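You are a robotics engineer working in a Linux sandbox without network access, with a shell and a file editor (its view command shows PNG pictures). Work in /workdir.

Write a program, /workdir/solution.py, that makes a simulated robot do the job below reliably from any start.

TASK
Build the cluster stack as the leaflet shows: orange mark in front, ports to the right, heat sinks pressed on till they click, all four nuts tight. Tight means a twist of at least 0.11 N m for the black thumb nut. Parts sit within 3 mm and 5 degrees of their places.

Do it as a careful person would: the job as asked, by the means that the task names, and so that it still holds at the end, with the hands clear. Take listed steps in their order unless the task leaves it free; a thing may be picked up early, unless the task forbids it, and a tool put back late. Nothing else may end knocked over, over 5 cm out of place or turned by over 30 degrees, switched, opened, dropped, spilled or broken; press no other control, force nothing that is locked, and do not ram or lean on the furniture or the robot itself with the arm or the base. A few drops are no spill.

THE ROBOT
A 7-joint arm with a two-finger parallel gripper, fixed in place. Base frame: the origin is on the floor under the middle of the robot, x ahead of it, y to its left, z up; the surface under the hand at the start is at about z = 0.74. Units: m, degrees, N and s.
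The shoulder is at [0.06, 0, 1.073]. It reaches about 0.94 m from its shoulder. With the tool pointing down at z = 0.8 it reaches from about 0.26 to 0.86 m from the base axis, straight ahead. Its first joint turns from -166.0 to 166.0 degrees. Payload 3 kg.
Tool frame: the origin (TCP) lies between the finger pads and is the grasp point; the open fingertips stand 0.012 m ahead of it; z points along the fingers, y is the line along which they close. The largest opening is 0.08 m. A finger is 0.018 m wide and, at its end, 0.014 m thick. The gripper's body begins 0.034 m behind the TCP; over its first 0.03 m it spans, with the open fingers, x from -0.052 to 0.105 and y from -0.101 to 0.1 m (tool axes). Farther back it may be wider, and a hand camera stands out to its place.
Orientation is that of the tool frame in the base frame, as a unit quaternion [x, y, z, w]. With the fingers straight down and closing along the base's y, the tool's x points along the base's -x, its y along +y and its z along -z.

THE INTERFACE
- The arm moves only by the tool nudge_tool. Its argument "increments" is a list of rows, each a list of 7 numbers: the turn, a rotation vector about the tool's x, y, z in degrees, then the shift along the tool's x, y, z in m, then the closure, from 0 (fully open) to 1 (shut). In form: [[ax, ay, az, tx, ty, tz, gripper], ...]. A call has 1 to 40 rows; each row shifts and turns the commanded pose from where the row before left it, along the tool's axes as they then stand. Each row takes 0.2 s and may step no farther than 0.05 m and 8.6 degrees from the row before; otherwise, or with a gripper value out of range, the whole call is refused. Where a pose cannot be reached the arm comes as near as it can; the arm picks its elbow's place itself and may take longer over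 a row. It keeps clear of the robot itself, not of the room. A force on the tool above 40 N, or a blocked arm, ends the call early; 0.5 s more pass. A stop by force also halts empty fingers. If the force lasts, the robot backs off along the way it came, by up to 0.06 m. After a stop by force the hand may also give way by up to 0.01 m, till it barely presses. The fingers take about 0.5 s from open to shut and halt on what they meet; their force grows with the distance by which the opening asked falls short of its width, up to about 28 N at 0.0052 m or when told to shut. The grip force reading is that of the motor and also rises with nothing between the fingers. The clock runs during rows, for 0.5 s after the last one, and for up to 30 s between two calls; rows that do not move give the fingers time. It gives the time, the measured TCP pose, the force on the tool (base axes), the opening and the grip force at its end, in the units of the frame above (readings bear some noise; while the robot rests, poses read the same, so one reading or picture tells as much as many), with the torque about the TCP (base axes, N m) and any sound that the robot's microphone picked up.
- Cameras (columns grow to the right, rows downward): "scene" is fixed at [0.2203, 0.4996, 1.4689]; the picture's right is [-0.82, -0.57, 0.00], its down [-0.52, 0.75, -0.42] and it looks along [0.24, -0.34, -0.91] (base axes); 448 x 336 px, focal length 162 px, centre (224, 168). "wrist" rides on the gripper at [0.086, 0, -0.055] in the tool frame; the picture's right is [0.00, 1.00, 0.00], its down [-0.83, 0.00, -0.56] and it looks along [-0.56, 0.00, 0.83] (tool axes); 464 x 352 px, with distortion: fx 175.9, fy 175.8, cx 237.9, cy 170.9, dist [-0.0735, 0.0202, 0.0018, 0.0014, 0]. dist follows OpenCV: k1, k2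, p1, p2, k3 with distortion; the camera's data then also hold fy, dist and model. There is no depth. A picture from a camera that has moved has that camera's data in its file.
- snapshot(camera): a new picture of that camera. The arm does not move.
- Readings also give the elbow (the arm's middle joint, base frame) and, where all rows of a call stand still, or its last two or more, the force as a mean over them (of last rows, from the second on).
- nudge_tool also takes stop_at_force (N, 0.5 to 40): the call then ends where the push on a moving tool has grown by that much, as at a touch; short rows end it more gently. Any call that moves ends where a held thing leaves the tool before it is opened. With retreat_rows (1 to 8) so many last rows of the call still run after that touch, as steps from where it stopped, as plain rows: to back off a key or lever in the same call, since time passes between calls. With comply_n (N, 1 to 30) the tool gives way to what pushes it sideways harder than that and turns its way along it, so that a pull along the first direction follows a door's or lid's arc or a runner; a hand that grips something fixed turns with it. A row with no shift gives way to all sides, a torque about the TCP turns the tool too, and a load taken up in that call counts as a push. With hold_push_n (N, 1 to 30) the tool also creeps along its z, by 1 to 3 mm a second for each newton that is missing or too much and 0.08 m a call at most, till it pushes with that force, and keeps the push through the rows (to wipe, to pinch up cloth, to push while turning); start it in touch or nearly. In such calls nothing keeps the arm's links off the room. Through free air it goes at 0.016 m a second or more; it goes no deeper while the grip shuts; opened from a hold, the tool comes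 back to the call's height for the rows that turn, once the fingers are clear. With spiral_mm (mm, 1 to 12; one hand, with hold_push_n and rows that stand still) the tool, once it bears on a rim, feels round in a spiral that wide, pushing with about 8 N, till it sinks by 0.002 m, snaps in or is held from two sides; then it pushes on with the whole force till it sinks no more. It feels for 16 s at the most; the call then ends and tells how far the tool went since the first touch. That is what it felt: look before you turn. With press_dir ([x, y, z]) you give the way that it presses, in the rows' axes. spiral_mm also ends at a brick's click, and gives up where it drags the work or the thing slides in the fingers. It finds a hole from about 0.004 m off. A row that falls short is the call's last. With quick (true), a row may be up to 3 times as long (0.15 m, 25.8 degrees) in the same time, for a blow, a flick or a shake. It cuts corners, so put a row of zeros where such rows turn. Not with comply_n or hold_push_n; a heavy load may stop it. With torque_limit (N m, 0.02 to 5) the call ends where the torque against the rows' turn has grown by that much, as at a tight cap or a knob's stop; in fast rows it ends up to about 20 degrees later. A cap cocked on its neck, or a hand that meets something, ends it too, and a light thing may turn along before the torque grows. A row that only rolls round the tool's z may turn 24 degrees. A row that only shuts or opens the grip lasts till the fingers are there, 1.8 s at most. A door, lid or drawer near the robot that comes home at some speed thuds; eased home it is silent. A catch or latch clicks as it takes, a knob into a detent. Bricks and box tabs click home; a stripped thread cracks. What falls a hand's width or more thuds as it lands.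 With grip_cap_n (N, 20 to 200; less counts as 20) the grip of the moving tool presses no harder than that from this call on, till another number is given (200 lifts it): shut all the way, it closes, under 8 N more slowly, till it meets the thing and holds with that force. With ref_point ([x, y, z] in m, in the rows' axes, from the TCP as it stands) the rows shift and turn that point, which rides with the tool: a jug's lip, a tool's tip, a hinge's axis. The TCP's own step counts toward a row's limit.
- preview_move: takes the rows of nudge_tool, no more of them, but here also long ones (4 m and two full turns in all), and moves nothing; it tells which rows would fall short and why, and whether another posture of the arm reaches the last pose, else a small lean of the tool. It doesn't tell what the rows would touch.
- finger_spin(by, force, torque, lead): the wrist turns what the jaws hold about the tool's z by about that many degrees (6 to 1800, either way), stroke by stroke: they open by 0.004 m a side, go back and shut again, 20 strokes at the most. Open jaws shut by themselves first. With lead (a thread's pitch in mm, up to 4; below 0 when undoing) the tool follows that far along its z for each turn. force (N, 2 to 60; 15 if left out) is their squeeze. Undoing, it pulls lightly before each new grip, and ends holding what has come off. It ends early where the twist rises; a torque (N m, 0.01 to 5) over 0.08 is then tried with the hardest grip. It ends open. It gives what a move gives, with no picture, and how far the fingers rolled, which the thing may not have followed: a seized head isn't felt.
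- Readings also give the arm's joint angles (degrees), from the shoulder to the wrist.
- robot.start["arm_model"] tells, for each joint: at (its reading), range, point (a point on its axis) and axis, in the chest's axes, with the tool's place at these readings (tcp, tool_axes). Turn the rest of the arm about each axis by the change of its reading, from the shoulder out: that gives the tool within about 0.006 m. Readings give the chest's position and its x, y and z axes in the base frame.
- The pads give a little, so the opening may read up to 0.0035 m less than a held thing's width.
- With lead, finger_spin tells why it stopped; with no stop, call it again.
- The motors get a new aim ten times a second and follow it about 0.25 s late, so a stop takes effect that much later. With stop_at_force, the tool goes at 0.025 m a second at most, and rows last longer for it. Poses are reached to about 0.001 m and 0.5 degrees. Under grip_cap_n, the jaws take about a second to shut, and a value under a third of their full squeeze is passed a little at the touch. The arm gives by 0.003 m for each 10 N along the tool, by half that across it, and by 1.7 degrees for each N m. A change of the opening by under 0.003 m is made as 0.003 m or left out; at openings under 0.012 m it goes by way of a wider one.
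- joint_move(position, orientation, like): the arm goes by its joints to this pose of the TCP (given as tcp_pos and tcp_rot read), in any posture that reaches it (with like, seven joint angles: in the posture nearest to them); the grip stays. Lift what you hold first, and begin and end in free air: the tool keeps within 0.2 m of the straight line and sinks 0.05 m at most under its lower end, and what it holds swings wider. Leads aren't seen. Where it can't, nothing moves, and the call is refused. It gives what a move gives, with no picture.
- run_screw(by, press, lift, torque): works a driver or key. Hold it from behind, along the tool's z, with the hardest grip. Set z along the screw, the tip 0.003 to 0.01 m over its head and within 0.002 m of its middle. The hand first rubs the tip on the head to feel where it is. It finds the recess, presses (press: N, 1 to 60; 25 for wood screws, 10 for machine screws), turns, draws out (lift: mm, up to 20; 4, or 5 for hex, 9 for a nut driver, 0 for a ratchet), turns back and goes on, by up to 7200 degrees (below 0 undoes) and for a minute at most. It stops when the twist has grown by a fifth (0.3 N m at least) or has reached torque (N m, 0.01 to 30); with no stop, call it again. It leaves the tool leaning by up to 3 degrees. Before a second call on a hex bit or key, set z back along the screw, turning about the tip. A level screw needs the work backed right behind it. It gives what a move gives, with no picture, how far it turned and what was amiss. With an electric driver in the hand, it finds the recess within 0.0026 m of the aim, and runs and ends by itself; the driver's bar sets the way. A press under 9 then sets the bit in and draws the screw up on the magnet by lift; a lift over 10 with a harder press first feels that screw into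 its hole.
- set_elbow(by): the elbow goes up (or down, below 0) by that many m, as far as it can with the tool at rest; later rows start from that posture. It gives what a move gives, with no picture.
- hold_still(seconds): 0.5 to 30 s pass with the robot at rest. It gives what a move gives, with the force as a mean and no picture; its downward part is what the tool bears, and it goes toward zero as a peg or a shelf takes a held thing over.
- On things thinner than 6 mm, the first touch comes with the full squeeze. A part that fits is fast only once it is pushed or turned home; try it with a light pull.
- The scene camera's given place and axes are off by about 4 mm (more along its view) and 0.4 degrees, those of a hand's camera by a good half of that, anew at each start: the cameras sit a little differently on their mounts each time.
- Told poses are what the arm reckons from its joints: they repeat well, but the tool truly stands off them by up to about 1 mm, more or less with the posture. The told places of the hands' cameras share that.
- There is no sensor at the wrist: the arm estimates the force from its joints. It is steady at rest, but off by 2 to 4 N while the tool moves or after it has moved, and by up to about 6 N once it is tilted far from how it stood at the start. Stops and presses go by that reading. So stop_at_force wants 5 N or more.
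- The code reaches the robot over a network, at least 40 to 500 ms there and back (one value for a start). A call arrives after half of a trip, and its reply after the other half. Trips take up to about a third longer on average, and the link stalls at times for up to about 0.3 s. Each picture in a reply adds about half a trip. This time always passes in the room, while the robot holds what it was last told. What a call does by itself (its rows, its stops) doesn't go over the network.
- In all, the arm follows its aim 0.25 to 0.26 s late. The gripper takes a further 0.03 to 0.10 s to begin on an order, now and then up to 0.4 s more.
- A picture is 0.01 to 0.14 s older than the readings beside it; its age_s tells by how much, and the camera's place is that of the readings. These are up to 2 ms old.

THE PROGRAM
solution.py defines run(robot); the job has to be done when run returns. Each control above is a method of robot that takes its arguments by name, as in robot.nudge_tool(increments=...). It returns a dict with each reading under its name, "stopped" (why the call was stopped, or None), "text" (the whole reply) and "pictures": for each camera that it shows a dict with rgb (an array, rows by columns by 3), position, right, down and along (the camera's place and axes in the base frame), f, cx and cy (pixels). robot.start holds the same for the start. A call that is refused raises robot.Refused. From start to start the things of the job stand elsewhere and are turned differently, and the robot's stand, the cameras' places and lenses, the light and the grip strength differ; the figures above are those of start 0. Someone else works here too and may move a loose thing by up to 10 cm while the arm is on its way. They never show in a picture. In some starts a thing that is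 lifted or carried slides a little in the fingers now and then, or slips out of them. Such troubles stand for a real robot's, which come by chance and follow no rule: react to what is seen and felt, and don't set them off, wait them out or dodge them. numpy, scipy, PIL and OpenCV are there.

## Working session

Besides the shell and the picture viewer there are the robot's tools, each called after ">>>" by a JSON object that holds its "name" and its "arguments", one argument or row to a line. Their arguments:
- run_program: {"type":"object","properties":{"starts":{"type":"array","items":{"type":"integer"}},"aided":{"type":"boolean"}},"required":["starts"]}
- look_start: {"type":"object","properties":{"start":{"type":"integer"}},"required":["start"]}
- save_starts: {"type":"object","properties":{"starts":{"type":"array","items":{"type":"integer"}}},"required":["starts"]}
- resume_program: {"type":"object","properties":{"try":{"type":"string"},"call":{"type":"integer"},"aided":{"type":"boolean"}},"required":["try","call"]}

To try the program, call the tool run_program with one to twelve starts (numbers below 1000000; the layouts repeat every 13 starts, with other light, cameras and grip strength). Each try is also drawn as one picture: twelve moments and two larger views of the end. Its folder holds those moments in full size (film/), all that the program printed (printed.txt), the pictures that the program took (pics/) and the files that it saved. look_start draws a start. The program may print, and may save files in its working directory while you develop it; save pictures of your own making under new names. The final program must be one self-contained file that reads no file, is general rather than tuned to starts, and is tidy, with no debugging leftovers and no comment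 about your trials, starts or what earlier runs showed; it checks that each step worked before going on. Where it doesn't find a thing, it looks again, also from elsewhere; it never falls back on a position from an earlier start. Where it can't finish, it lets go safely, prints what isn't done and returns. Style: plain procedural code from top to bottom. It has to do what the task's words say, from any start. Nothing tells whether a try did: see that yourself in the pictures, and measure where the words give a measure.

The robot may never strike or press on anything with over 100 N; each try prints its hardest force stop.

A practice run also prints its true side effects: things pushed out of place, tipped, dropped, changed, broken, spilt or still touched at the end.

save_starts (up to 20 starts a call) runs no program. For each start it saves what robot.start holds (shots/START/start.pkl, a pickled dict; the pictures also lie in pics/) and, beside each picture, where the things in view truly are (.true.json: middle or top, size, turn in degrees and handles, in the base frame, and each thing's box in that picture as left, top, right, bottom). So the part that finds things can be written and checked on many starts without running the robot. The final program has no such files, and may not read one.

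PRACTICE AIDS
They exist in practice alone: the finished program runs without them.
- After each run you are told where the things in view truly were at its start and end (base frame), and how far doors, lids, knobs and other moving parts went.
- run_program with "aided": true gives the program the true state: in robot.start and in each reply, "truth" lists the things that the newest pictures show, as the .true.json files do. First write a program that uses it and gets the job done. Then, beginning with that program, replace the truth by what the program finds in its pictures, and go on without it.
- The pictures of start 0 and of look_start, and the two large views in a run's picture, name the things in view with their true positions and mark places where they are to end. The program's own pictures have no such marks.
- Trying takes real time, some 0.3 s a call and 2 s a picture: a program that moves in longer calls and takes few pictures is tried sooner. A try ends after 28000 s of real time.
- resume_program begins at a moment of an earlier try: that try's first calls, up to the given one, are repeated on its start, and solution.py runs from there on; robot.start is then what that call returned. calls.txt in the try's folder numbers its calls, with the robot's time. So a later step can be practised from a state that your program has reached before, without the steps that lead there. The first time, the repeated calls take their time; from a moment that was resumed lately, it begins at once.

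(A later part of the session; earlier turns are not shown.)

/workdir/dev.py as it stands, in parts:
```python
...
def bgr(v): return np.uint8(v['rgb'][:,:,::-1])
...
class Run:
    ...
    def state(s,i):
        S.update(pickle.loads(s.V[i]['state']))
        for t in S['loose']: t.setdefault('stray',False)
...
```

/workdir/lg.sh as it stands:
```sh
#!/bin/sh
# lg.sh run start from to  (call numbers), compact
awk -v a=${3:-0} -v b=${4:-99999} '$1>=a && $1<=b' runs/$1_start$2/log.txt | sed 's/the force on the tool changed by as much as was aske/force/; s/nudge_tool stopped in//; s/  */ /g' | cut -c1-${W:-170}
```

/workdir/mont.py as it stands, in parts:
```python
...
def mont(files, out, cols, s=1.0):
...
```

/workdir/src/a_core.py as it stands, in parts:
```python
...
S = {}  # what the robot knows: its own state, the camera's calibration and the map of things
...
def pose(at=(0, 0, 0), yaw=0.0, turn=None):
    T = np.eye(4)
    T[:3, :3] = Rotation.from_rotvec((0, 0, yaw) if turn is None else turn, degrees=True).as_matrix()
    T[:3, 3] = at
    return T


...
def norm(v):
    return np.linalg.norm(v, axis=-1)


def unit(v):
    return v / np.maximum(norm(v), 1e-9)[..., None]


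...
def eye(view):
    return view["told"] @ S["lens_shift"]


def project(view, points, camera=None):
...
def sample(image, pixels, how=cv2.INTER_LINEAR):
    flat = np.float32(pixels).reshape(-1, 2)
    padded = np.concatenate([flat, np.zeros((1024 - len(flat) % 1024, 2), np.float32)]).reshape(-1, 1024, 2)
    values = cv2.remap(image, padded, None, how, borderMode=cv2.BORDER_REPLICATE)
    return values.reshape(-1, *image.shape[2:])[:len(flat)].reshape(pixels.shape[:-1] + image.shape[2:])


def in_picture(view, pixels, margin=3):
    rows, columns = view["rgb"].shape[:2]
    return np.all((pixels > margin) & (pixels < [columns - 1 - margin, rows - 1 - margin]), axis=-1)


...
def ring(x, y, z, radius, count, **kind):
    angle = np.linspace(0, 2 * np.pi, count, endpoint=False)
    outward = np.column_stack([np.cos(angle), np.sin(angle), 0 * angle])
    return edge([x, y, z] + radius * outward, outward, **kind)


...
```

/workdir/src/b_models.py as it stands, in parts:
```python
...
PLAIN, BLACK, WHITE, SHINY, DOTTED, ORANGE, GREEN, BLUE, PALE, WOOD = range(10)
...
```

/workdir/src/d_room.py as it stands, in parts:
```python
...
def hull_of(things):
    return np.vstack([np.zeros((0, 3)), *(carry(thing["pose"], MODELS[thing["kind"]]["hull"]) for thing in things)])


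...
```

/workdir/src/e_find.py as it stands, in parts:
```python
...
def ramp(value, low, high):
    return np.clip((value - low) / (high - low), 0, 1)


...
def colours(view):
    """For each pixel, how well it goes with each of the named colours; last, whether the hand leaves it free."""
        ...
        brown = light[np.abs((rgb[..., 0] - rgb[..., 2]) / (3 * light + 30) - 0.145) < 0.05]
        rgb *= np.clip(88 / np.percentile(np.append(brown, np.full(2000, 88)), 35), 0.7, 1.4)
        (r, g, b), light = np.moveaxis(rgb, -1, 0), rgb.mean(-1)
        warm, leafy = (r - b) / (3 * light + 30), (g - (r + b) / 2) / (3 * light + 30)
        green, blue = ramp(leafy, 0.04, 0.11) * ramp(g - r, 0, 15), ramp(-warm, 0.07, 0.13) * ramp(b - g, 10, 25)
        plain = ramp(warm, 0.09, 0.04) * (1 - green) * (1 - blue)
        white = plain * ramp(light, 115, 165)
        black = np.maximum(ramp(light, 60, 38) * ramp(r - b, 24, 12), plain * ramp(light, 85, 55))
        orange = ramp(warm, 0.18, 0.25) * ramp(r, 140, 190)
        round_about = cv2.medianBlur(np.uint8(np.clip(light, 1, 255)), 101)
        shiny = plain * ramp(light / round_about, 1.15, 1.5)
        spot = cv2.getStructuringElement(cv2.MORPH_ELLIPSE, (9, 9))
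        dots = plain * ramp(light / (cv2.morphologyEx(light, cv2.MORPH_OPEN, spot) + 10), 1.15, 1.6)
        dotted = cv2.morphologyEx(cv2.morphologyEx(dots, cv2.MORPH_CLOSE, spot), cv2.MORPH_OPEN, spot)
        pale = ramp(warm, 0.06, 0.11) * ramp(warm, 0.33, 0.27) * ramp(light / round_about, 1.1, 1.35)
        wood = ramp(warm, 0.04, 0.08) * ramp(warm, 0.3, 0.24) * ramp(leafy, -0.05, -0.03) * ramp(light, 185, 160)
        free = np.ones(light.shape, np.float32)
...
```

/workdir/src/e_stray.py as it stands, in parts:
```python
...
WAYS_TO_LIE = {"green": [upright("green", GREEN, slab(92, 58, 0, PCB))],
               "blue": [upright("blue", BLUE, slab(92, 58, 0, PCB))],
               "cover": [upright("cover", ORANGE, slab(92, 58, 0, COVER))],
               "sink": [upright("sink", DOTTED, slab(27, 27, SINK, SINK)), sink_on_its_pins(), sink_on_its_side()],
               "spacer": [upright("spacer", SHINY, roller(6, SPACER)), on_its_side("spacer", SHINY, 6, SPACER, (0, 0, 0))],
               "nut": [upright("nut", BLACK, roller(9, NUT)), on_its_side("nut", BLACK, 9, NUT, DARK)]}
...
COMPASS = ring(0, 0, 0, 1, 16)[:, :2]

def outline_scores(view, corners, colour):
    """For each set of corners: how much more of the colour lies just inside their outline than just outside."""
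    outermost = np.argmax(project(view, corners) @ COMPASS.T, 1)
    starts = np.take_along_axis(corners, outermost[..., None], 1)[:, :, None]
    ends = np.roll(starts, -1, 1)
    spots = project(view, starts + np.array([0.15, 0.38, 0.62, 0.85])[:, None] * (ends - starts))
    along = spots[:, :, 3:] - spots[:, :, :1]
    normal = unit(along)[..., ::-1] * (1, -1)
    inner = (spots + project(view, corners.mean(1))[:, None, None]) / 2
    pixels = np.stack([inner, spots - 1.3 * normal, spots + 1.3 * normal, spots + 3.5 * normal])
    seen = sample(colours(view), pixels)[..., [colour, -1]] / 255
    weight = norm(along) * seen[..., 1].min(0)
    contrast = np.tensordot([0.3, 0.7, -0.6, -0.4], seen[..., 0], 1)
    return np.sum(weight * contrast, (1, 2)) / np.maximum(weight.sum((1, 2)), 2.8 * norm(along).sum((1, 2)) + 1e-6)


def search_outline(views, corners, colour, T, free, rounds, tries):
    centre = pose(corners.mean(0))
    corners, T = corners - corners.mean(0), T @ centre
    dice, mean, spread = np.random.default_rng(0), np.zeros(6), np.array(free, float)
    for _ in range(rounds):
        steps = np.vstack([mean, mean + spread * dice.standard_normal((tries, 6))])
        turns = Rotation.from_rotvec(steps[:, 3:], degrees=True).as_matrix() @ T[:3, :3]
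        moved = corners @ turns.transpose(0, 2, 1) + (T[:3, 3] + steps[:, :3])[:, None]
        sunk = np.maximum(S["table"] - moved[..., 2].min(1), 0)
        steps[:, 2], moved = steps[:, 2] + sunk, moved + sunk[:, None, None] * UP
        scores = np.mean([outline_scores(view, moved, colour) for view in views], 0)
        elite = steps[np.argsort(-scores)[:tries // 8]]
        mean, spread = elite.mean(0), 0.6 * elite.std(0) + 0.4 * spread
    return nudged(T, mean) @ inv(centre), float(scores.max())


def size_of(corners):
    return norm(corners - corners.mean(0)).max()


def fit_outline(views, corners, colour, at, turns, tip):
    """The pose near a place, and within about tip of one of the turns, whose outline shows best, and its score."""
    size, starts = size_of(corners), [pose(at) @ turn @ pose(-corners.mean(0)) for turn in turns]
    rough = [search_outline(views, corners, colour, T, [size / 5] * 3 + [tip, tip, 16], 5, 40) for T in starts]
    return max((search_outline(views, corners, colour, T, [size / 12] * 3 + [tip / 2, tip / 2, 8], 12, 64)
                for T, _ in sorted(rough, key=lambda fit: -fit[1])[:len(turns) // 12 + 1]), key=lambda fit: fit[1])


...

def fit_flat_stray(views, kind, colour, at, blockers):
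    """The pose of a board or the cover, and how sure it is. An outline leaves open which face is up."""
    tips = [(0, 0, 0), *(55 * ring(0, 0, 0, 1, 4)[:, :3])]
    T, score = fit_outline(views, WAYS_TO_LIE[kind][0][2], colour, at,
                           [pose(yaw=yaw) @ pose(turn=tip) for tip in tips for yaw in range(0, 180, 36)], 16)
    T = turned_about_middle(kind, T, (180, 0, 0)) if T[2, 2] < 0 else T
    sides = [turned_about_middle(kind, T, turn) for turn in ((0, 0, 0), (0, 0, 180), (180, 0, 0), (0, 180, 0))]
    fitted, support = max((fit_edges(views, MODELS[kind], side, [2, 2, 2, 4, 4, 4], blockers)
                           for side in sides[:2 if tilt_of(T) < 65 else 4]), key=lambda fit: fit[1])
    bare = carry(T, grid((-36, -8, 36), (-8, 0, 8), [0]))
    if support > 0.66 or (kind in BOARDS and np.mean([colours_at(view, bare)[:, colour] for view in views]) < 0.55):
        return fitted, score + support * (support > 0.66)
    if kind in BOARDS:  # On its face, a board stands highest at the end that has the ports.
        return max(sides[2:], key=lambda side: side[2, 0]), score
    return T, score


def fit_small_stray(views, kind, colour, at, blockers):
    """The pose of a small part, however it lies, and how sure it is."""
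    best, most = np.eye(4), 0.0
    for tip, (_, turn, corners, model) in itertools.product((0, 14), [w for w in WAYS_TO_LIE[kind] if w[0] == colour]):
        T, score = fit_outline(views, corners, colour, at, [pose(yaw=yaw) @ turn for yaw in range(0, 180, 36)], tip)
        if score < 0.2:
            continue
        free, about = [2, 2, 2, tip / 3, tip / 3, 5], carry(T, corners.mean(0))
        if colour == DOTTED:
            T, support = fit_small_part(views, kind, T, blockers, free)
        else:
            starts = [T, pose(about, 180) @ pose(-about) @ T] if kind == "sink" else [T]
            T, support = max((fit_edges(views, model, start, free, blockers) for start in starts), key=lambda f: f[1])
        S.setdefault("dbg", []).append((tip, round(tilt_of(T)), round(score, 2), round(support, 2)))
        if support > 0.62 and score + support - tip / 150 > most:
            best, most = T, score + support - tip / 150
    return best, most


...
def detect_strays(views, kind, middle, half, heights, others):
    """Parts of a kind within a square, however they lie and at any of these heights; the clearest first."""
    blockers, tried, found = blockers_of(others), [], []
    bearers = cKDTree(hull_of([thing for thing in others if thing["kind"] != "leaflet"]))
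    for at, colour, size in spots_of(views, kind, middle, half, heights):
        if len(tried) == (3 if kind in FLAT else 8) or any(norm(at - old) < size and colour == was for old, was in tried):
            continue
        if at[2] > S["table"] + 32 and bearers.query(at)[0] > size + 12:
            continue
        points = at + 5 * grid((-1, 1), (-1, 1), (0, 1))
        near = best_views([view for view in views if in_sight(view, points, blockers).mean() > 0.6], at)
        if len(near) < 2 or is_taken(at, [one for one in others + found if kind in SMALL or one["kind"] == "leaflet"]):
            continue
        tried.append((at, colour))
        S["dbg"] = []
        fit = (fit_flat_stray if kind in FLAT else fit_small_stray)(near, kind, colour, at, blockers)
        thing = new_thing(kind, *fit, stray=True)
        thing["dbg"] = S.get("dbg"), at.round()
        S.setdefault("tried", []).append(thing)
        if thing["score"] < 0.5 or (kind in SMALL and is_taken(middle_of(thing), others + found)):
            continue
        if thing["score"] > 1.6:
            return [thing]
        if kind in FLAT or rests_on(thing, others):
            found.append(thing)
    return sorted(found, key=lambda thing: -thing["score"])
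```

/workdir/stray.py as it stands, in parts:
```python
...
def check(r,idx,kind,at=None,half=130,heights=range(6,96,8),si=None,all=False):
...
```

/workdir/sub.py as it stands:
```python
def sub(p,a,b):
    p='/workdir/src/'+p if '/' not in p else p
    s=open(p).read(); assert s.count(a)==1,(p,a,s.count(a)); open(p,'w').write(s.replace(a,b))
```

```bash
cd /workdir; echo == 45;  W=170 sh lg.sh 027 45 | grep -A26 'INJECT nut' | head -50; echo == 51; W=170 sh lg.sh 027 51 | grep -B32 -m1 'seat is taken'
```

```text
== 45
 854 1427 INJECT nut 4/11 at [556.3 462.3 787.6] from stack 171
 856 1430 MISHAP it slipped out of the fingers v339
 856 1430 recover v339 
 858 1433 install v339 nut [-39. -22. 73.2] real 1162
 864 1444 fit_stack -> v341 n3 [-0.2 -0.1 0. ] y-0.1 t0.0 0.85
 864 1444 fit_seated -> v341 nut None 0.47
 864 1444 find_astray v342 STRAY nut [492.2 431. 821.2] y7.4 t0.1 s2.00 |true d[ 59.8 29. -81.7] t0 y23.0
 870 1454 fit_stack -> v344 n3 [0.2 0.1 0. ] y0.2 t0.0 0.78
 870 1454 detect_strays -> v342-344 
 876 1468 fit_stack -> v347 n3 [-0.8 0. -0. ] y0.3 t0.0 0.87
 876 1468 detect_strays -> v342-347 STRAY nut [552. 459.7 739.2] y-26.3 t0.0 s1.84 |true d[0. 0.3 0.3] t0 y23.0
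 876 1468 find_astray -> STRAY nut [552. 459.7 739.2] y-26.3 t0.0 s1.84 |true d[0. 0.3 0.3] t0 y23.0
 876 1468 MISHAP it is not on its seat v348
 876 1468 recover v348 
 877 1472 install v348 nut [-39. -22. 73.2] real 1192
 883 1484 fit_stack -> v350 n3 [-1.2 0.4 -0.3] y0.2 t0.0 0.91
 883 1484 locate -> nut [552.1 459.4 739.7] y0.0 t0.0 s1.69
 883 1484 plan_grasp -> grasp w18 slant0 lean0 lead8.0 r0 k0 gap15.0 reach121 c0.0
 893 1498 grip v354 moved 0.34 sup 1.00 [-0.3 -0.2 14.2] lean 0.7
 895 1500 fit_stack -> v355 n1 [-0.7 0. -0. ] y-0.3 t0.0 0.93
 897 1502 line_up -> v357
 898 1502 ! row 9: force F [-1.0, 0.0, 1.2] w 0.017 at [440.4 405.8 831.2] q7 -23.3 Tz 0.13 0.29
 899 1505 ! finger_spin None F [-0.8, 0.6, -0.7] w 0.0283 at [440.5 406. 831.2] 180.0 q7 -21.5 Tz 0.29 0.04
 907 1535 fit_stack -> v359 n3 [ 0.4 -0.3 0.1] y0.0 t0.0 0.79
 907 1535 fit_seated -> v359 nut [-0.4 -0.7 2.2] y-0.0 t0.0 0.78
 907 1535 install v360 nut [-39. 22. 73.2] real 1274
 913 1548 locate -> nut [680.1 391.4 739.4] y0.0 t0.0 s1.62
--
 926 1565 INJECT nut odd at [630.8 385.9 890. ] from stack 236
 927 1565 ! nudge_tool None thud, thud F [-0.7, -0.7, -1.4] w 0.0275 at [630.5 386.6 889.3] q7 -22.2 Tz 0.11 0.13
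 928 1567 ! nudge_tool None thud F [-0.7, -0.7, -1.6] w 0.0 at [630.5 386.6 889.3] q7 -22.2 Tz 0.13 0.14
 928 1568 MISHAP it slipped out of the fingers v367
 928 1568 recover v367 
 930 1569 ! nudge_tool None REACH F [-1.3, -0.7, -0.4] w 0.019 at [634.1 394. 906.4] q7 -24.0 Tz 0.14 0.22
 930 1571 install v367 nut [-39. 22. 73.2] real 1296
 930 1571 MISHAP there is no clear way v367
 930 1571 recover v367 
 931 1571 ! nudge_tool None REACH F [-0.7, -0.4, -0.2] w 0.019 at [633. 395.3 910.5] q7 -25.4 Tz 0.22 0.06
 931 1572 install v367 nut [-39. 22. 73.2] real 1296
 931 1572 MISHAP there is no clear way v367
 931 1572 recover v367 
 932 1572 ! nudge_tool None REACH F [-1.8, -0.8, -0.7] w 0.019 at [632.3 396.3 914.8] q7 -25.0 Tz 0.06 0.03
 932 1573 install v367 nut [-39. 22. 73.2] real 1297
 932 1573 MISHAP there is no clear way v367
 932 1573 recover v367 
 933 1573 ! nudge_tool None REACH F [-1.7, -1.1, -1.1] w 0.019 at [632.1 396.8 915.3] q7 -25.1 Tz 0.03 0.08
 933 1574 install v367 nut [-39. 22. 73.2] real 1298
 933 1574 MISHAP there is no clear way v367
 933 1574 recover v367 
 934 1574 ! nudge_tool None REACH F [-1.8, -1.8, -0.2] w 0.019 at [631.3 397.6 917.8] q7 -25.4 Tz 0.08 0.12
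== 51
 770 1261 fit_stack -> v300 n1 [-0.1 -0.1 -0. ] y0.1 t0.0 1.00
 772 1262 grip v301 moved 1.11 sup 0.92 [-3.4 0.1 28. ] lean 2.4
 780 1267 line_up -> v306
 781 1267 ! row 9: force F [-1.7, -0.4, -0.6] w 0.011 at [497.3 455.2 847.2] q7 -22.8 Tz -0.13 -0.18
 781 1270 feel_grip v306 
 785 1277 grip v307 moved 2.30 sup 0.92 [-3.8 0.3 28. ] lean 2.5
 785 1277 fit_stack -> v307 n1 [ 0.4 0. -0. ] y-0.1 t0.0 0.73
 787 1278 line_up -> v309
 788 1278 ! row 9: force F [0.7, 0.3, 0.7] w 0.011 at [505.2 461.9 847.1] q7 -149.6 Tz -0.1 -0.15
 788 1280 feel_grip v309 
 792 1287 fit_stack -> v310 n1 [-0.2 -0.1 -0. ] y0.1 t0.0 0.97
 796 1290 line_up -> v313
 805 1308 fit_stack -> v315 n3 [ 0.1 -0.1 0. ] y-0.1 t0.0 0.89
 805 1308 fit_seated -> v315 spacer None 0.80
 805 1308 find_astray v316 STRAY spacer [498.5 459.9 795.1] y-22.7 t0.0 s2.00 |true d[ 0.5 -0.9 -8.1] t0 y21.0
 811 1318 fit_stack -> v318 n3 [ 0.1 -0. 0. ] y-0.0 t0.0 0.91
 811 1318 detect_strays -> v316-318 
 817 1333 fit_stack -> v321 n3 [-0. 0. -0.] y0.1 t0.0 0.86
 817 1333 detect_strays -> v316-321 STRAY spacer [293.4 658.7 756.3] y-25.6 t124.4 s1.65 |true d[ 8.1 -11.7 0.9] t0 y132.0
 817 1333 find_astray -> STRAY spacer [293.4 658.7 756.3] y-25.6 t124.4 s1.65 |true d[ 8.1 -11.7 0.9] t0 y132.0
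 817 1333 MISHAP it is not on its seat v322
 817 1333 recover v322 
 818 1337 install v322 spacer [39. 22. 47.2] real 1043
 825 1350 locate -> spacer [296.8 655.4 740.2] y0.0 t0.0 s1.66
 825 1350 plan_grasp -> grasp w12 slant0 lean0 lead7.5 r0 k0 gap15.0 reach100 c0.0
 837 1365 grip v329 moved 0.40 sup 0.80 [-0.1 0.1 25.5] lean 0.0
 839 1369 grip v330 moved 3.79 sup 0.92 [-2.4 0.1 27.3] lean 2.3
 839 1369 fit_stack -> v330 n1 [-0.4 -0.2 -0. ] y0.4 t0.0 0.91
 841 1370 line_up -> v332
 842 1370 ! row 18: the force on the tool changed by as much as was ask F [2.0, 2.1, 0.0] w 0.011 at [497.9 457.5 835.3] q7 -30.3 Tz -0.04 -0.08
 843 1375 ! row 5: force F [-0.1, 1.6, 0.2] w 0.011 at [497.9 457.5 834.9] q7 -30.4 Tz -0.08 -0.11
 844 1376 ! row 7: force F [-0.9, -1.0, 1.2] w 0.011 at [497.9 457.3 834.8] q7 -30.1 Tz -0.11 -0.06
 844 1378 MISHAP its seat is taken v332
```

```bash
cd /workdir; W=150 sh lg.sh 027 50 150 200 | head -8; grep -h -A1 'plan_grasp -> grasp w58' runs/02[567]_start*/log.txt | grep -v '^--' | sed 's/  */ /g' | cut -c1-120 | paste - - | grep -v 'r0 k0' | head -20; python3 - <<'E'
from dev import *
r=Run(27,40); q=Run(27,41); mont.mont([bgr(r[i]) for i in (362,363,364,365,366,367)]+[bgr(q[i]) for i in (309,310,311)],'v/a.png',3,1)
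E
```

```text
 173 290 fit_stack -> v76 n4 [ 0. -0.2 -0.1] y-0.1 t0.0 0.88
 173 290 survey -> lea(535,814|0.8) res(530,679|0.8) gre(-261,1227|0.8) blu(275,593|1.9) cov(530,676|2.0) sin(614,424|1.7) sin(486,609|1.7) nut(563,32
 173 290 search -> lea(535,814|0.8) res(530,679|0.8) gre(-261,1227|0.8) blu(275,593|1.9) cov(530,676|2.0) sin(614,424|1.7) sin(486,609|1.7) nut(563,32
 173 290 MISHAP there is no place to look from v81
 173 290 recover v81 
 174 304 install v81 green [ 0. 0. 22.] real 236
 174 304 MISHAP there is no place to look from v81
 174 304 recover v81 
 686 1045 plan_grasp -> grasp w58 p0 tilt0 gap13.3 reach33 direct	 696 1059 track_grip -> v290 moved 0.82 sup 0.94 [0. 0.3 9. ] pitch -0.6
 53 65 plan_grasp -> grasp w58 p-8 tilt8 gap5.0 reach54 ASIDE	 53 65 plan_grasp -> grasp w18 p0 tilt0 gap8.4 reach252 ASIDE
1387 1874 plan_grasp -> grasp w58 p0 tilt7 gap4.7 reach22 ASIDE	1397 1888 track_grip -> v512 moved 0.44 sup 0.96 [-0.1 -0.1 10.1] pitch -0.1
 670 918 plan_grasp -> grasp w58 p24 tilt25 gap13.8 reach20 ASIDE	 680 930 track_grip -> v282 moved 10.68 sup 0.89 [4.8 1.5 9.8] pitch 26.5
 719 990 plan_grasp -> grasp w58 p0 tilt0 gap15.0 reach79 direct	 729 1005 track_grip -> v302 moved 0.76 sup 0.99 [ 0.1 -0.1 13.8] pitch -0.3
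 476 746 plan_grasp -> grasp w58 p-16 tilt21 gap15.0 reach5 ASIDE	 486 762 track_grip -> v199 moved 1.55 sup 0.73 [-34. -0.3 13.3] pitch -15.0
 802 1188 plan_grasp -> grasp w58 p24 tilt25 gap13.7 reach3 ASIDE	 814 1206 track_grip -> v334 moved 4.40 sup 0.90 [-1.2 0.7 9.5] pitch 25.9
 825 1224 plan_grasp -> grasp w58 p0 tilt0 gap15.0 reach83 direct	 839 1242 track_grip -> v344 moved 0.46 sup 0.97 [-0.1 -0.1 13.1] pitch 0.1
 51 77 plan_grasp -> grasp w58 p-8 tilt11 gap5.2 reach5 ASIDE	 51 77 plan_grasp -> grasp w27 p0 tilt0 gap6.5 reach62 ASIDE
 92 165 plan_grasp -> grasp w58 p-8 tilt11 gap5.8 reach5 ASIDE	 92 165 plan_grasp -> grasp w27 p0 tilt0 gap6.8 reach62 ASIDE
 143 243 plan_grasp -> grasp w58 p-8 tilt11 gap5.6 reach5 ASIDE	 143 243 plan_grasp -> grasp w18 p0 tilt0 gap9.1 reach63 ASIDE
 557 895 plan_grasp -> grasp w58 p-8 tilt11 gap5.8 reach5 ASIDE	 567 914 track_grip -> v237 moved 3.09 sup 0.99 [ 0.9 -0.1 8.9] pitch -9.0
 578 935 plan_grasp -> grasp w58 p0 tilt0 gap15.0 reach103 direct	 588 950 track_grip -> v245 moved 0.86 sup 0.99 [ 0.2 0.1 13.5] pitch -0.2
 693 1162 plan_grasp -> grasp w58 p0 tilt0 gap14.9 reach58 direct	 703 1177 track_grip -> v247 moved 0.63 sup 0.94 [-0.1 -0.3 8.5] pitch -0.1
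 53 72 plan_grasp -> grasp w58 p0 tilt0 gap5.1 reach21 ASIDE	 53 72 plan_grasp -> grasp w27 p0 tilt0 gap5.1 reach148 ASIDE
 103 159 plan_grasp -> grasp w58 p0 tilt0 gap5.4 reach21 ASIDE	 103 159 plan_grasp -> grasp w27 p0 tilt0 gap15.0 reach149 ASIDE
 157 234 plan_grasp -> grasp w58 p0 tilt0 gap4.9 reach21 ASIDE	 157 234 plan_grasp -> grasp w12 p0 tilt0 gap9.8 reach85 ASIDE
 686 974 plan_grasp -> grasp w58 p0 tilt0 gap3.0 reach19 direct	 696 989 track_grip -> v294 moved 1.08 sup 0.94 [13.5 -0.3 13.4] pitch -0.1
 616 891 plan_grasp -> grasp w58 p0 tilt0 gap10.3 reach55 direct	 626 904 track_grip -> v258 moved 1.08 sup 1.00 [-0.5 0.2 8.3] pitch -0.7
 53 82 plan_grasp -> grasp w58 p0 tilt7 gap6.6 reach60 ASIDE	 53 82 plan_grasp -> grasp w27 p0 tilt0 gap12.7 reach191 ASIDE
```

View /workdir/v/a.png

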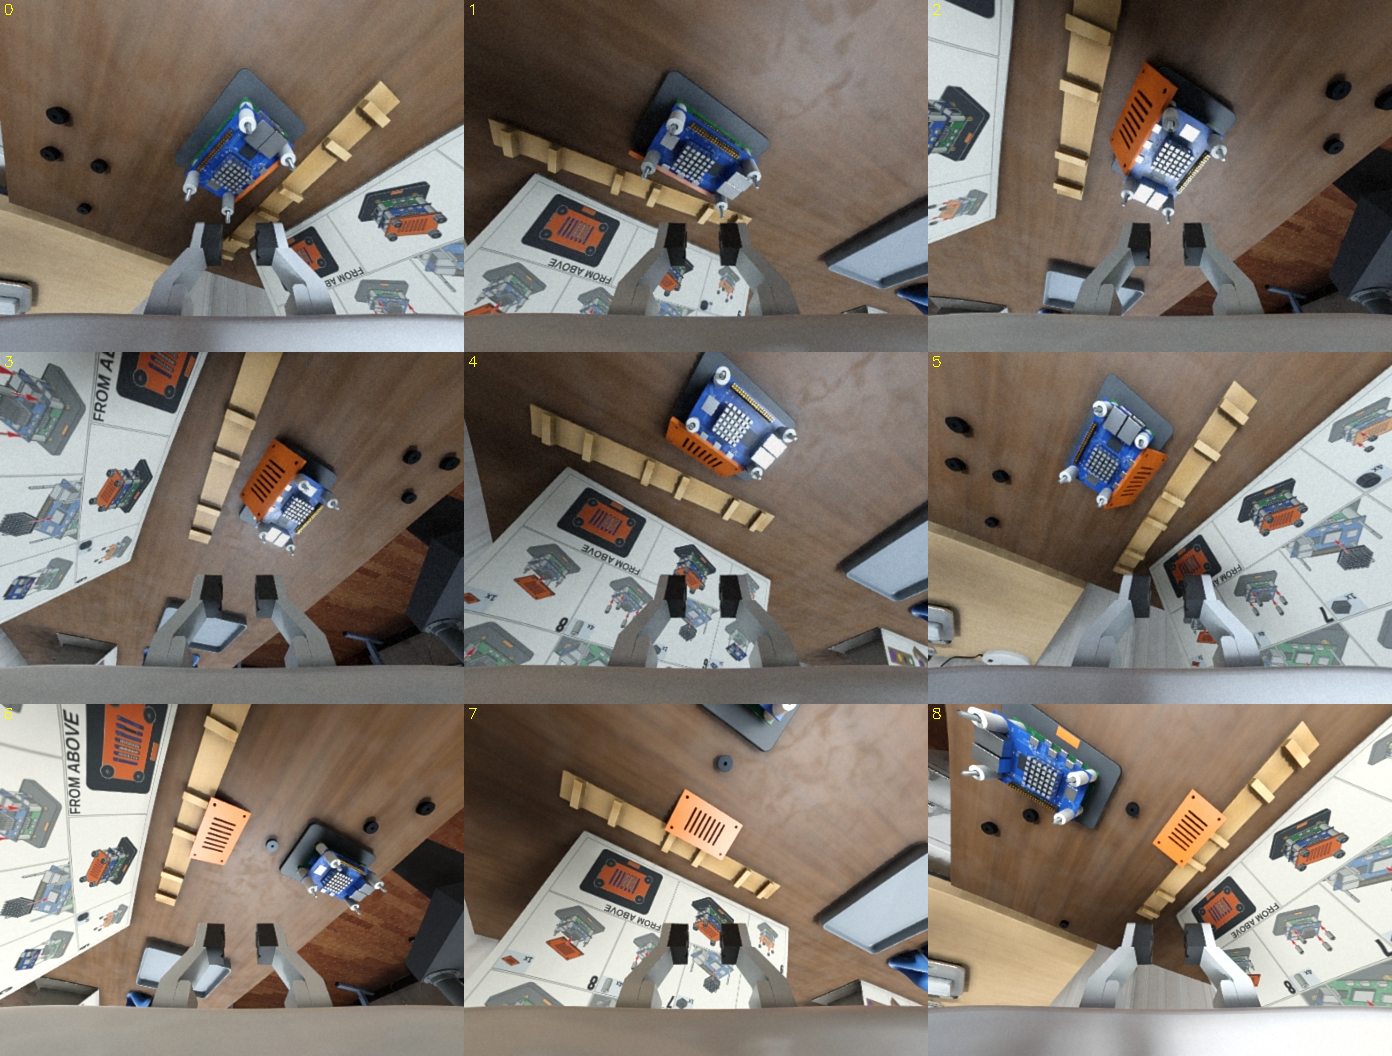

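```bash
cd /workdir; cat > flat.py <<'E'
from stray import *
CASES=[(27,40,range(362,365),'cover',None,140),(27,40,range(362,368),'cover',(478,589),260),(27,41,range(309,312),'cover',(464,613),260),(27,41,range(306,309),'cover',None,140),(27,50,range(39,42),'green',None,140),(27,50,range(39,45),'green',None,260),(25,27,range(37,40),'green',(560,540),130),(25,29,range(304,307),'cover',None,140),(26,27,range(37,40),'green',None,140)]
if __name__=='__main__':
    ims=[]
    for n,s,idx,kind,at,half in CASES: ims+=check(Run(n,s),list(idx),kind,at,half,si=36 if n==26 else None,all=True)
    mont.mont(ims,'v/b.png',6,1)
E
python3 flat.py | sed 's/array//g'; python3 - <<'E'
from dev import *
ims=[]
for n,s,idx in ((27,40,(364,365,367)),(27,41,(309,310,311))):
  r=Run(n,s)
  for i in idx:
    v=r[i]; r.state(i); d=colours(v)[...,ORANGE]; im=bgr(v)//2; im[...,1]=np.maximum(im[...,1],d); ims.append(im)
mont.mont(ims,'v/a.png',3,1)
E
```

```text
027_start40 362 cover 1.0s
    -- [469. 546. 808.] tilt 71 yaw 135 s 0.26  (([ -2.,   8., -42.]), 121, -49.0)
    -- [473. 548. 802.] tilt 71 yaw 130 s 0.29  (([ -6.,   6., -36.]), 121, -49.0)
027_start40 362 cover 2.6s
    OK [466. 555. 766.] tilt 59 yaw -49 s 1.34  (([ 1., -1., -0.]), 121, -49.0)
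    -- [464. 547. 799.] tilt 62 yaw 134 s 0.27  (([  3.,   7., -33.]), 121, -49.0)
    -- [467. 551. 779.] tilt 62 yaw 130 s 0.42  (([ -0.,   3., -13.]), 121, -49.0)
027_start41 309 cover 1.9s
    -- [473. 631. 761.] tilt 8 yaw 132 s 0.25  (([ -3.,   7., -10.]), 17, -45.0)
    -- [472. 625. 781.] tilt 45 yaw 147 s 0.30  (([ -2.,  13., -30.]), 17, -45.0)
    -- [467. 635. 768.] tilt 13 yaw 132 s 0.27  (([  3.,   3., -17.]), 17, -45.0)
027_start41 306 cover 1.3s
    -- [475. 631. 756.] tilt 17 yaw 137 s 0.34  (([-5.,  7., -5.]), 17, -45.0)
    -- [459. 625. 777.] tilt 67 yaw 138 s 0.33  (([ 11.,  13., -26.]), 17, -45.0)
027_start50 39 green 1.8s
    OK [447. 535. 791.] tilt 110 yaw -35 s 0.55  (([ 16., -11.,  -5.]), 68, -36.0)
    -- [530. 545. 779.] tilt 39 yaw -6 s 0.36  (([-67., -21.,   7.]), 68, -36.0)
    -- [439. 541. 805.] tilt 91 yaw 55 s 0.39  (([ 24., -17., -19.]), 68, -36.0)
027_start50 39 green 2.1s
    -- [440. 545. 802.] tilt 90 yaw -124 s 0.47  (([ 23., -21., -16.]), 68, -36.0)
    -- [444. 536. 796.] tilt 103 yaw -166 s 0.41  (([ 19., -12., -10.]), 68, -36.0)
025_start27 37 green 1.6s
    OK [553. 533. 755.] tilt 169 yaw 80 s 0.88  (([-1., -1.,  0.]), 167, -100.0)
    OK [555. 545. 756.] tilt 170 yaw 79 s 0.61  (([ -3., -13.,  -1.]), 167, -100.0)
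    -- [525. 563. 824.] tilt 85 yaw -103 s 0.28  (([ 27., -31., -69.]), 167, -100.0)
025_start29 304 cover 1.5s
    OK [714.   6. 794.] tilt 49 yaw 40 s 0.52  (([10., 16., 18.]), 18, -132.0)
    -- [727.  39. 822.] tilt 61 yaw 22 s 0.23  (([ -3., -17., -10.]), 18, -132.0)
    -- [764.  30. 784.] tilt 57 yaw 140 s 0.29  (([-40.,  -8.,  28.]), 18, -132.0)
026_start27 37 green 1.9s
    -- [441. 545. 785.] tilt 51 yaw -47 s 0.50  (([ 3., -4.,  9.]), 54, 131.0)
    OK [444. 542. 795.] tilt 54 yaw 131 s 1.34  (([-0., -1., -1.]), 54, 131.0)
    -- [414. 526. 812.] tilt 99 yaw 151 s 0.28  (([ 30.,  15., -18.]), 54, 131.0)
```

View /workdir/v/a.png

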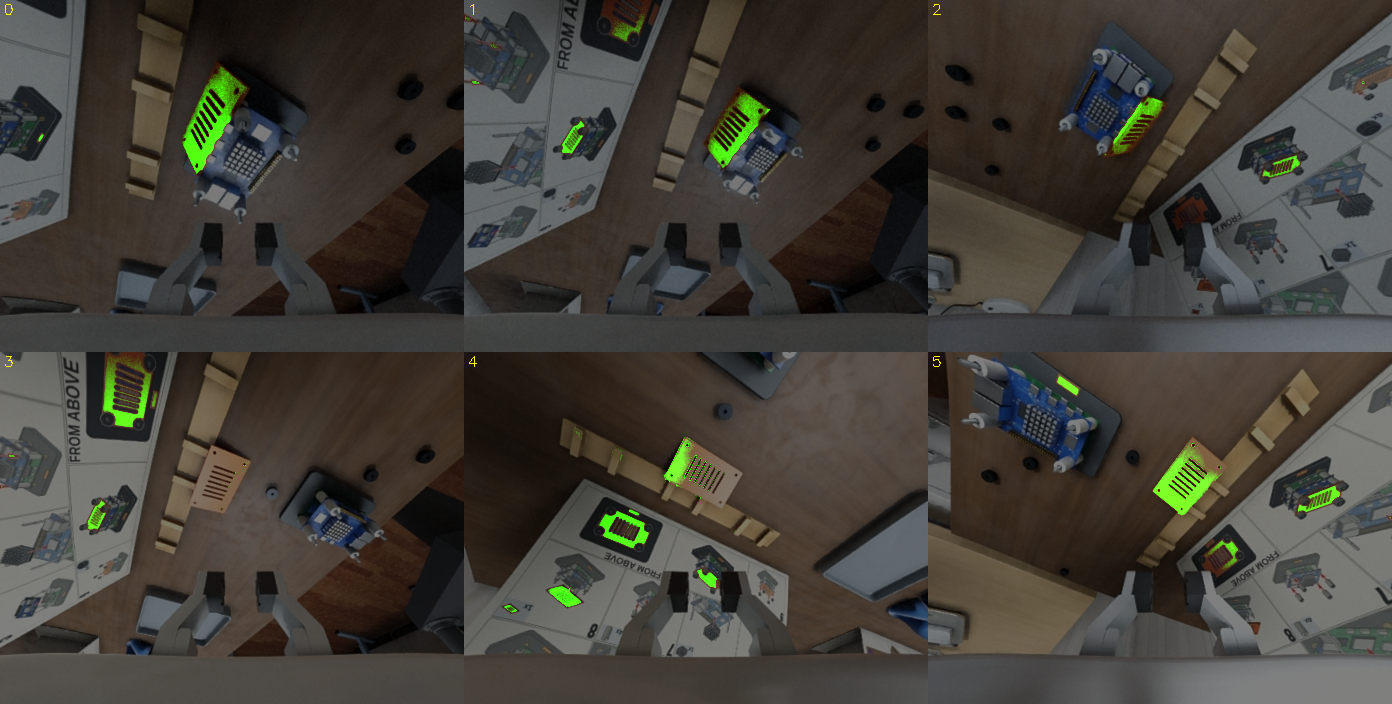

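```bash
cd /workdir; python3 - <<'E'
from sub import sub
sub('e_find.py',"orange = ramp(warm, 0.18, 0.25) * ramp(r, 140, 190)","orange = ramp(r - g, 48, 72) * ramp(r, 110, 150)")
E
python3 - <<'E'
from dev import *
ims=[]
for n,s,idx in ((27,40,(364,367)),(27,41,(309,310)),(25,29,(304,2)),(25,28,(2,20)),(25,33,(2,20)),(25,36,(3,22))):
  r=Run(n,s); r.state(30)
  for i in idx:
    v=r[i]; d=colours(v)[...,ORANGE]; im=bgr(v)//2; im[...,1]=np.maximum(im[...,1],d); ims.append(im)
mont.mont(ims,'v/a.png',3,1)
E
```

```text
(no output)
```

View /workdir/v/a.png

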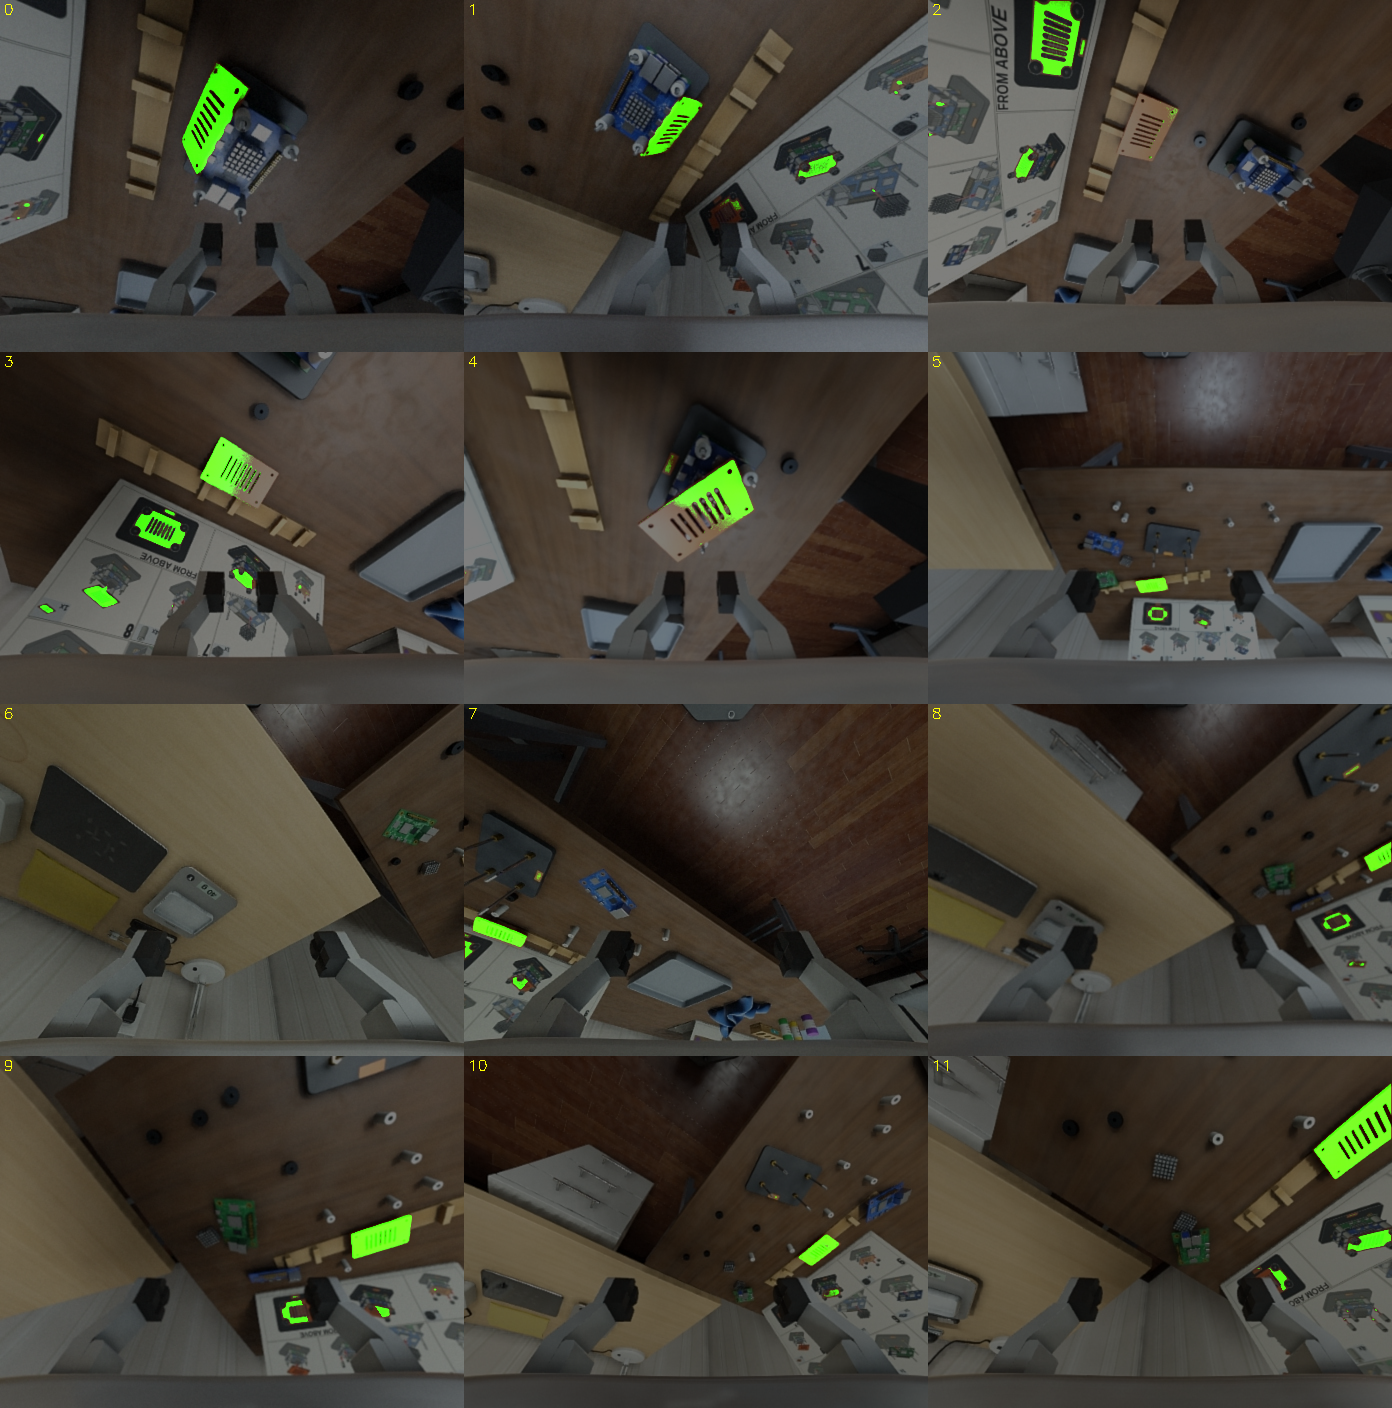

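```bash
cd /workdir; python3 - <<'E'
from sub import sub
sub('e_find.py',"orange = ramp(r - g, 48, 72) * ramp(r, 110, 150)","""orange = np.max([ramp(warm, 0.18, 0.25) * ramp(r, 140, 190), ramp(r - g, 48, 72) * ramp(r, 110, 150),
                         ramp(light, 170, 195) * ramp(r - b, 40, 65) * ramp(r + b - 2 * g, -18, -4)], 0)""")
sub('e_stray.py','''def outline_scores(view, corners, colour):
    """For each set of corners: how much more of the colour lies just inside their outline than just outside."""
    outermost = np.argmax(project(view, corners) @ COMPASS.T, 1)
    starts = np.take_along_axis(corners, outermost[..., None], 1)[:, :, None]
    ends = np.roll(starts, -1, 1)
    spots = project(view, starts + np.array([0.15, 0.38, 0.62, 0.85])[:, None] * (ends - starts))
    along = spots[:, :, 3:] - spots[:, :, :1]
    normal = unit(along)[..., ::-1] * (1, -1)
    inner = (spots + project(view, corners.mean(1))[:, None, None]) / 2
    pixels = np.stack([inner, spots - 1.3 * normal, spots + 1.3 * normal, spots + 3.5 * normal])
    seen = sample(colours(view), pixels)[..., [colour, -1]] / 255
    weight = norm(along) * seen[..., 1].min(0)
    contrast = np.tensordot([0.3, 0.7, -0.6, -0.4], seen[..., 0], 1)
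    return np.sum(weight * contrast, (1, 2)) / np.maximum(weight.sum((1, 2)), 2.8 * norm(along).sum((1, 2)) + 1e-6)
''','''def silhouette(view, colour, others):
    """The view with two layers: one colour, and how far it is to the hand or to a known thing."""
    points, depth = hull_of(others), np.full(view["rgb"].shape[:2], 1e4, np.float32)
    pixels = project(view, points)
    inside = in_picture(view, pixels, 0)
    np.minimum.at(depth, tuple(np.int32(pixels[inside] + 0.5).T[::-1]), norm(points[inside] - eye(view)[:3, 3]))
    depth = cv2.erode(depth, np.ones((5, 5))) * (colours(view)[..., -1] > 0)
    return dict(view, layers=np.dstack([colours(view)[..., colour] / np.float32(255), depth]))


def outline_scores(view, corners, band):
    """For each set of corners: how much more of the colour lies in a band inside their outline than outside."""
    outermost = np.argmax(project(view, corners) @ COMPASS.T, 1)
    starts = np.take_along_axis(corners, outermost[..., None], 1)[:, :, None]
    points = starts + np.array([0.15, 0.38, 0.62, 0.85])[:, None] * (np.roll(starts, -1, 1) - starts)
    spots = project(view, points)
    along = spots[:, :, 3:] - spots[:, :, :1]
    normal = band * unit(along)[..., ::-1] * (1, -1)
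    inner = (spots + project(view, corners.mean(1))[:, None, None]) / 2
    seen = sample(view["layers"], np.stack([inner, spots - normal, spots + normal, spots + 2.7 * normal]))
    weight = norm(along) * (seen[..., 1].min(0) > norm(points - eye(view)[:3, 3]) - 8)
    contrast = np.tensordot([0.3, 0.7, -0.6, -0.4], seen[..., 0], 1)
    return np.sum(weight * contrast, (1, 2)) / np.maximum(weight.sum((1, 2)), 2.8 * norm(along).sum((1, 2)) + 1e-6)
''')
sub('e_stray.py','def search_outline(views, corners, colour, T, free, rounds, tries):','def search_outline(views, corners, T, free, bands, tries):')
sub('e_stray.py','''    for _ in range(rounds):
''','''    for band in bands:
''')
sub('e_stray.py','np.mean([outline_scores(view, moved, colour) for view in views], 0)','np.mean([outline_scores(view, moved, band) for view in views], 0)')
sub('e_stray.py','''def fit_outline(views, corners, colour, at, turns, tip):
    """The pose near a place, and within about tip of one of the turns, whose outline shows best, and its score."""
    size, starts = size_of(corners), [pose(at) @ turn @ pose(-corners.mean(0)) for turn in turns]
    rough = [search_outline(views, corners, colour, T, [size / 5] * 3 + [tip, tip, 16], 5, 40) for T in starts]
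    return max((search_outline(views, corners, colour, T, [size / 12] * 3 + [tip / 2, tip / 2, 8], 12, 64)
                for T, _ in sorted(rough, key=lambda fit: -fit[1])[:len(turns) // 12 + 1]), key=lambda fit: fit[1])
''','''def fit_outline(views, corners, at, turns, tip):
    """The poses near a place, and within about tip of one of the turns, whose outlines show best, with scores."""
    size, starts = size_of(corners), [pose(at) @ turn @ pose(-corners.mean(0)) for turn in turns]
    wide = max(1.3, size / 11)
    fits = [search_outline(views, corners, T, [size / 4] * 3 + [tip, tip, 16], [wide] * 7, 48) for T in starts]
    fits = [search_outline(views, corners, T, [size / 10] * 3 + [tip / 2, tip / 2, 8], np.geomspace(wide, 1.3, 14), 64)
            for T, _ in sorted(fits, key=lambda fit: -fit[1])[:len(turns) // 6 + 1]]
    return sorted(fits, key=lambda fit: -fit[1])
''')
sub('e_stray.py','''def fit_flat_stray(views, kind, colour, at, blockers):
    """The pose of a board or the cover, and how sure it is. An outline leaves open which face is up."""
    tips = [(0, 0, 0), *(55 * ring(0, 0, 0, 1, 4)[:, :3])]
    T, score = fit_outline(views, WAYS_TO_LIE[kind][0][2], colour, at,
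                           [pose(yaw=yaw) @ pose(turn=tip) for tip in tips for yaw in range(0, 180, 36)], 16)
    T = turned''','''def fit_flat_stray(views, kind, colour, at, blockers):
    """The pose of a board or the cover, and how sure it is."""
    tips = [(0, 0, 0), *(60 * ring(0, 0, 0, 1, 4)[:, :3])]
    turns = [pose(yaw=yaw) @ pose(turn=tip) for tip in tips for yaw in range(0, 180, 30)]
    return max((choose_face(views, kind, colour, T, score, blockers)
                for T, score in fit_outline(views, WAYS_TO_LIE[kind][0][2], at, turns, 16)), key=lambda fit: fit[1])


def choose_face(views, kind, colour, T, score, blockers):
    """An outline leaves open which face is up."""
    T = turned''')
sub('e_stray.py','''fit_outline(views, corners, colour, at, [pose(yaw=yaw) @ turn for yaw in range(0, 180, 36)], tip)''','''fit_outline(views, corners, at, [pose(yaw=yaw) @ turn for yaw in range(0, 180, 36)], tip)[0]''')
sub('e_stray.py','''        S["dbg"] = []
''','''        S["dbg"] = []
        near = [silhouette(view, colour, others) for view in near]
''')
E
python3 flat.py | sed 's/array//g'
```

```text
027_start40 362 cover 2.8s
    OK [466. 555. 766.] tilt 59 yaw -49 s 1.46  (([ 1., -1.,  0.]), 121, -49.0)
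    -- [492. 531. 831.] tilt 80 yaw 24 s 0.42  (([-25.,  23., -65.]), 121, -49.0)
027_start40 362 cover 2.3s
    OK [466. 554. 766.] tilt 59 yaw 131 s 1.67  (([ 1., -0.,  0.]), 121, -49.0)
027_start41 309 cover 1.7s
    OK [469. 639. 751.] tilt 18 yaw 135 s 1.65  (([ 1., -1.,  0.]), 17, -45.0)
027_start41 306 cover 1.6s
    OK [469. 639. 751.] tilt 18 yaw 135 s 1.79  (([ 1., -1.,  0.]), 17, -45.0)
027_start50 39 green 4.6s
    -- [445. 543. 797.] tilt 104 yaw 53 s 0.46  (([ 18., -19., -11.]), 68, -36.0)
    -- [453. 542. 789.] tilt 77 yaw 80 s 0.26  (([ 10., -18.,  -3.]), 68, -36.0)
    -- [461. 525. 786.] tilt 71 yaw -35 s 0.44  (([ 2., -1.,  0.]), 68, -36.0)
027_start50 39 green 6.1s
    OK [450. 534. 782.] tilt 110 yaw -35 s 1.53  (([ 13., -10.,   4.]), 68, -36.0)
    -- [449. 534. 783.] tilt 109 yaw -41 s 0.49  (([ 14., -10.,   3.]), 68, -36.0)
025_start27 37 green 4.4s
    OK [553. 533. 755.] tilt 170 yaw 80 s 0.88  (([-1., -1., -0.]), 167, -100.0)
    OK [553. 533. 755.] tilt 170 yaw 80 s 0.88  (([-1., -1.,  0.]), 167, -100.0)
    OK [552. 532. 777.] tilt 141 yaw 79 s 0.61  (([ -0.,   0., -22.]), 167, -100.0)
025_start29 304 cover 1.6s
    OK [724.  21. 812.] tilt 19 yaw 48 s 1.73  (([-0.,  1., -0.]), 18, -132.0)
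026_start27 37 green 5.0s
    OK [444. 542. 795.] tilt 54 yaw 131 s 1.36  (([-0., -1., -1.]), 54, 131.0)
    OK [444. 542. 795.] tilt 54 yaw 131 s 1.37  (([-0., -1., -1.]), 54, 131.0)
    -- [430. 546. 819.] tilt 24 yaw -40 s 0.35  (([ 14.,  -5., -25.]), 54, 131.0)
```

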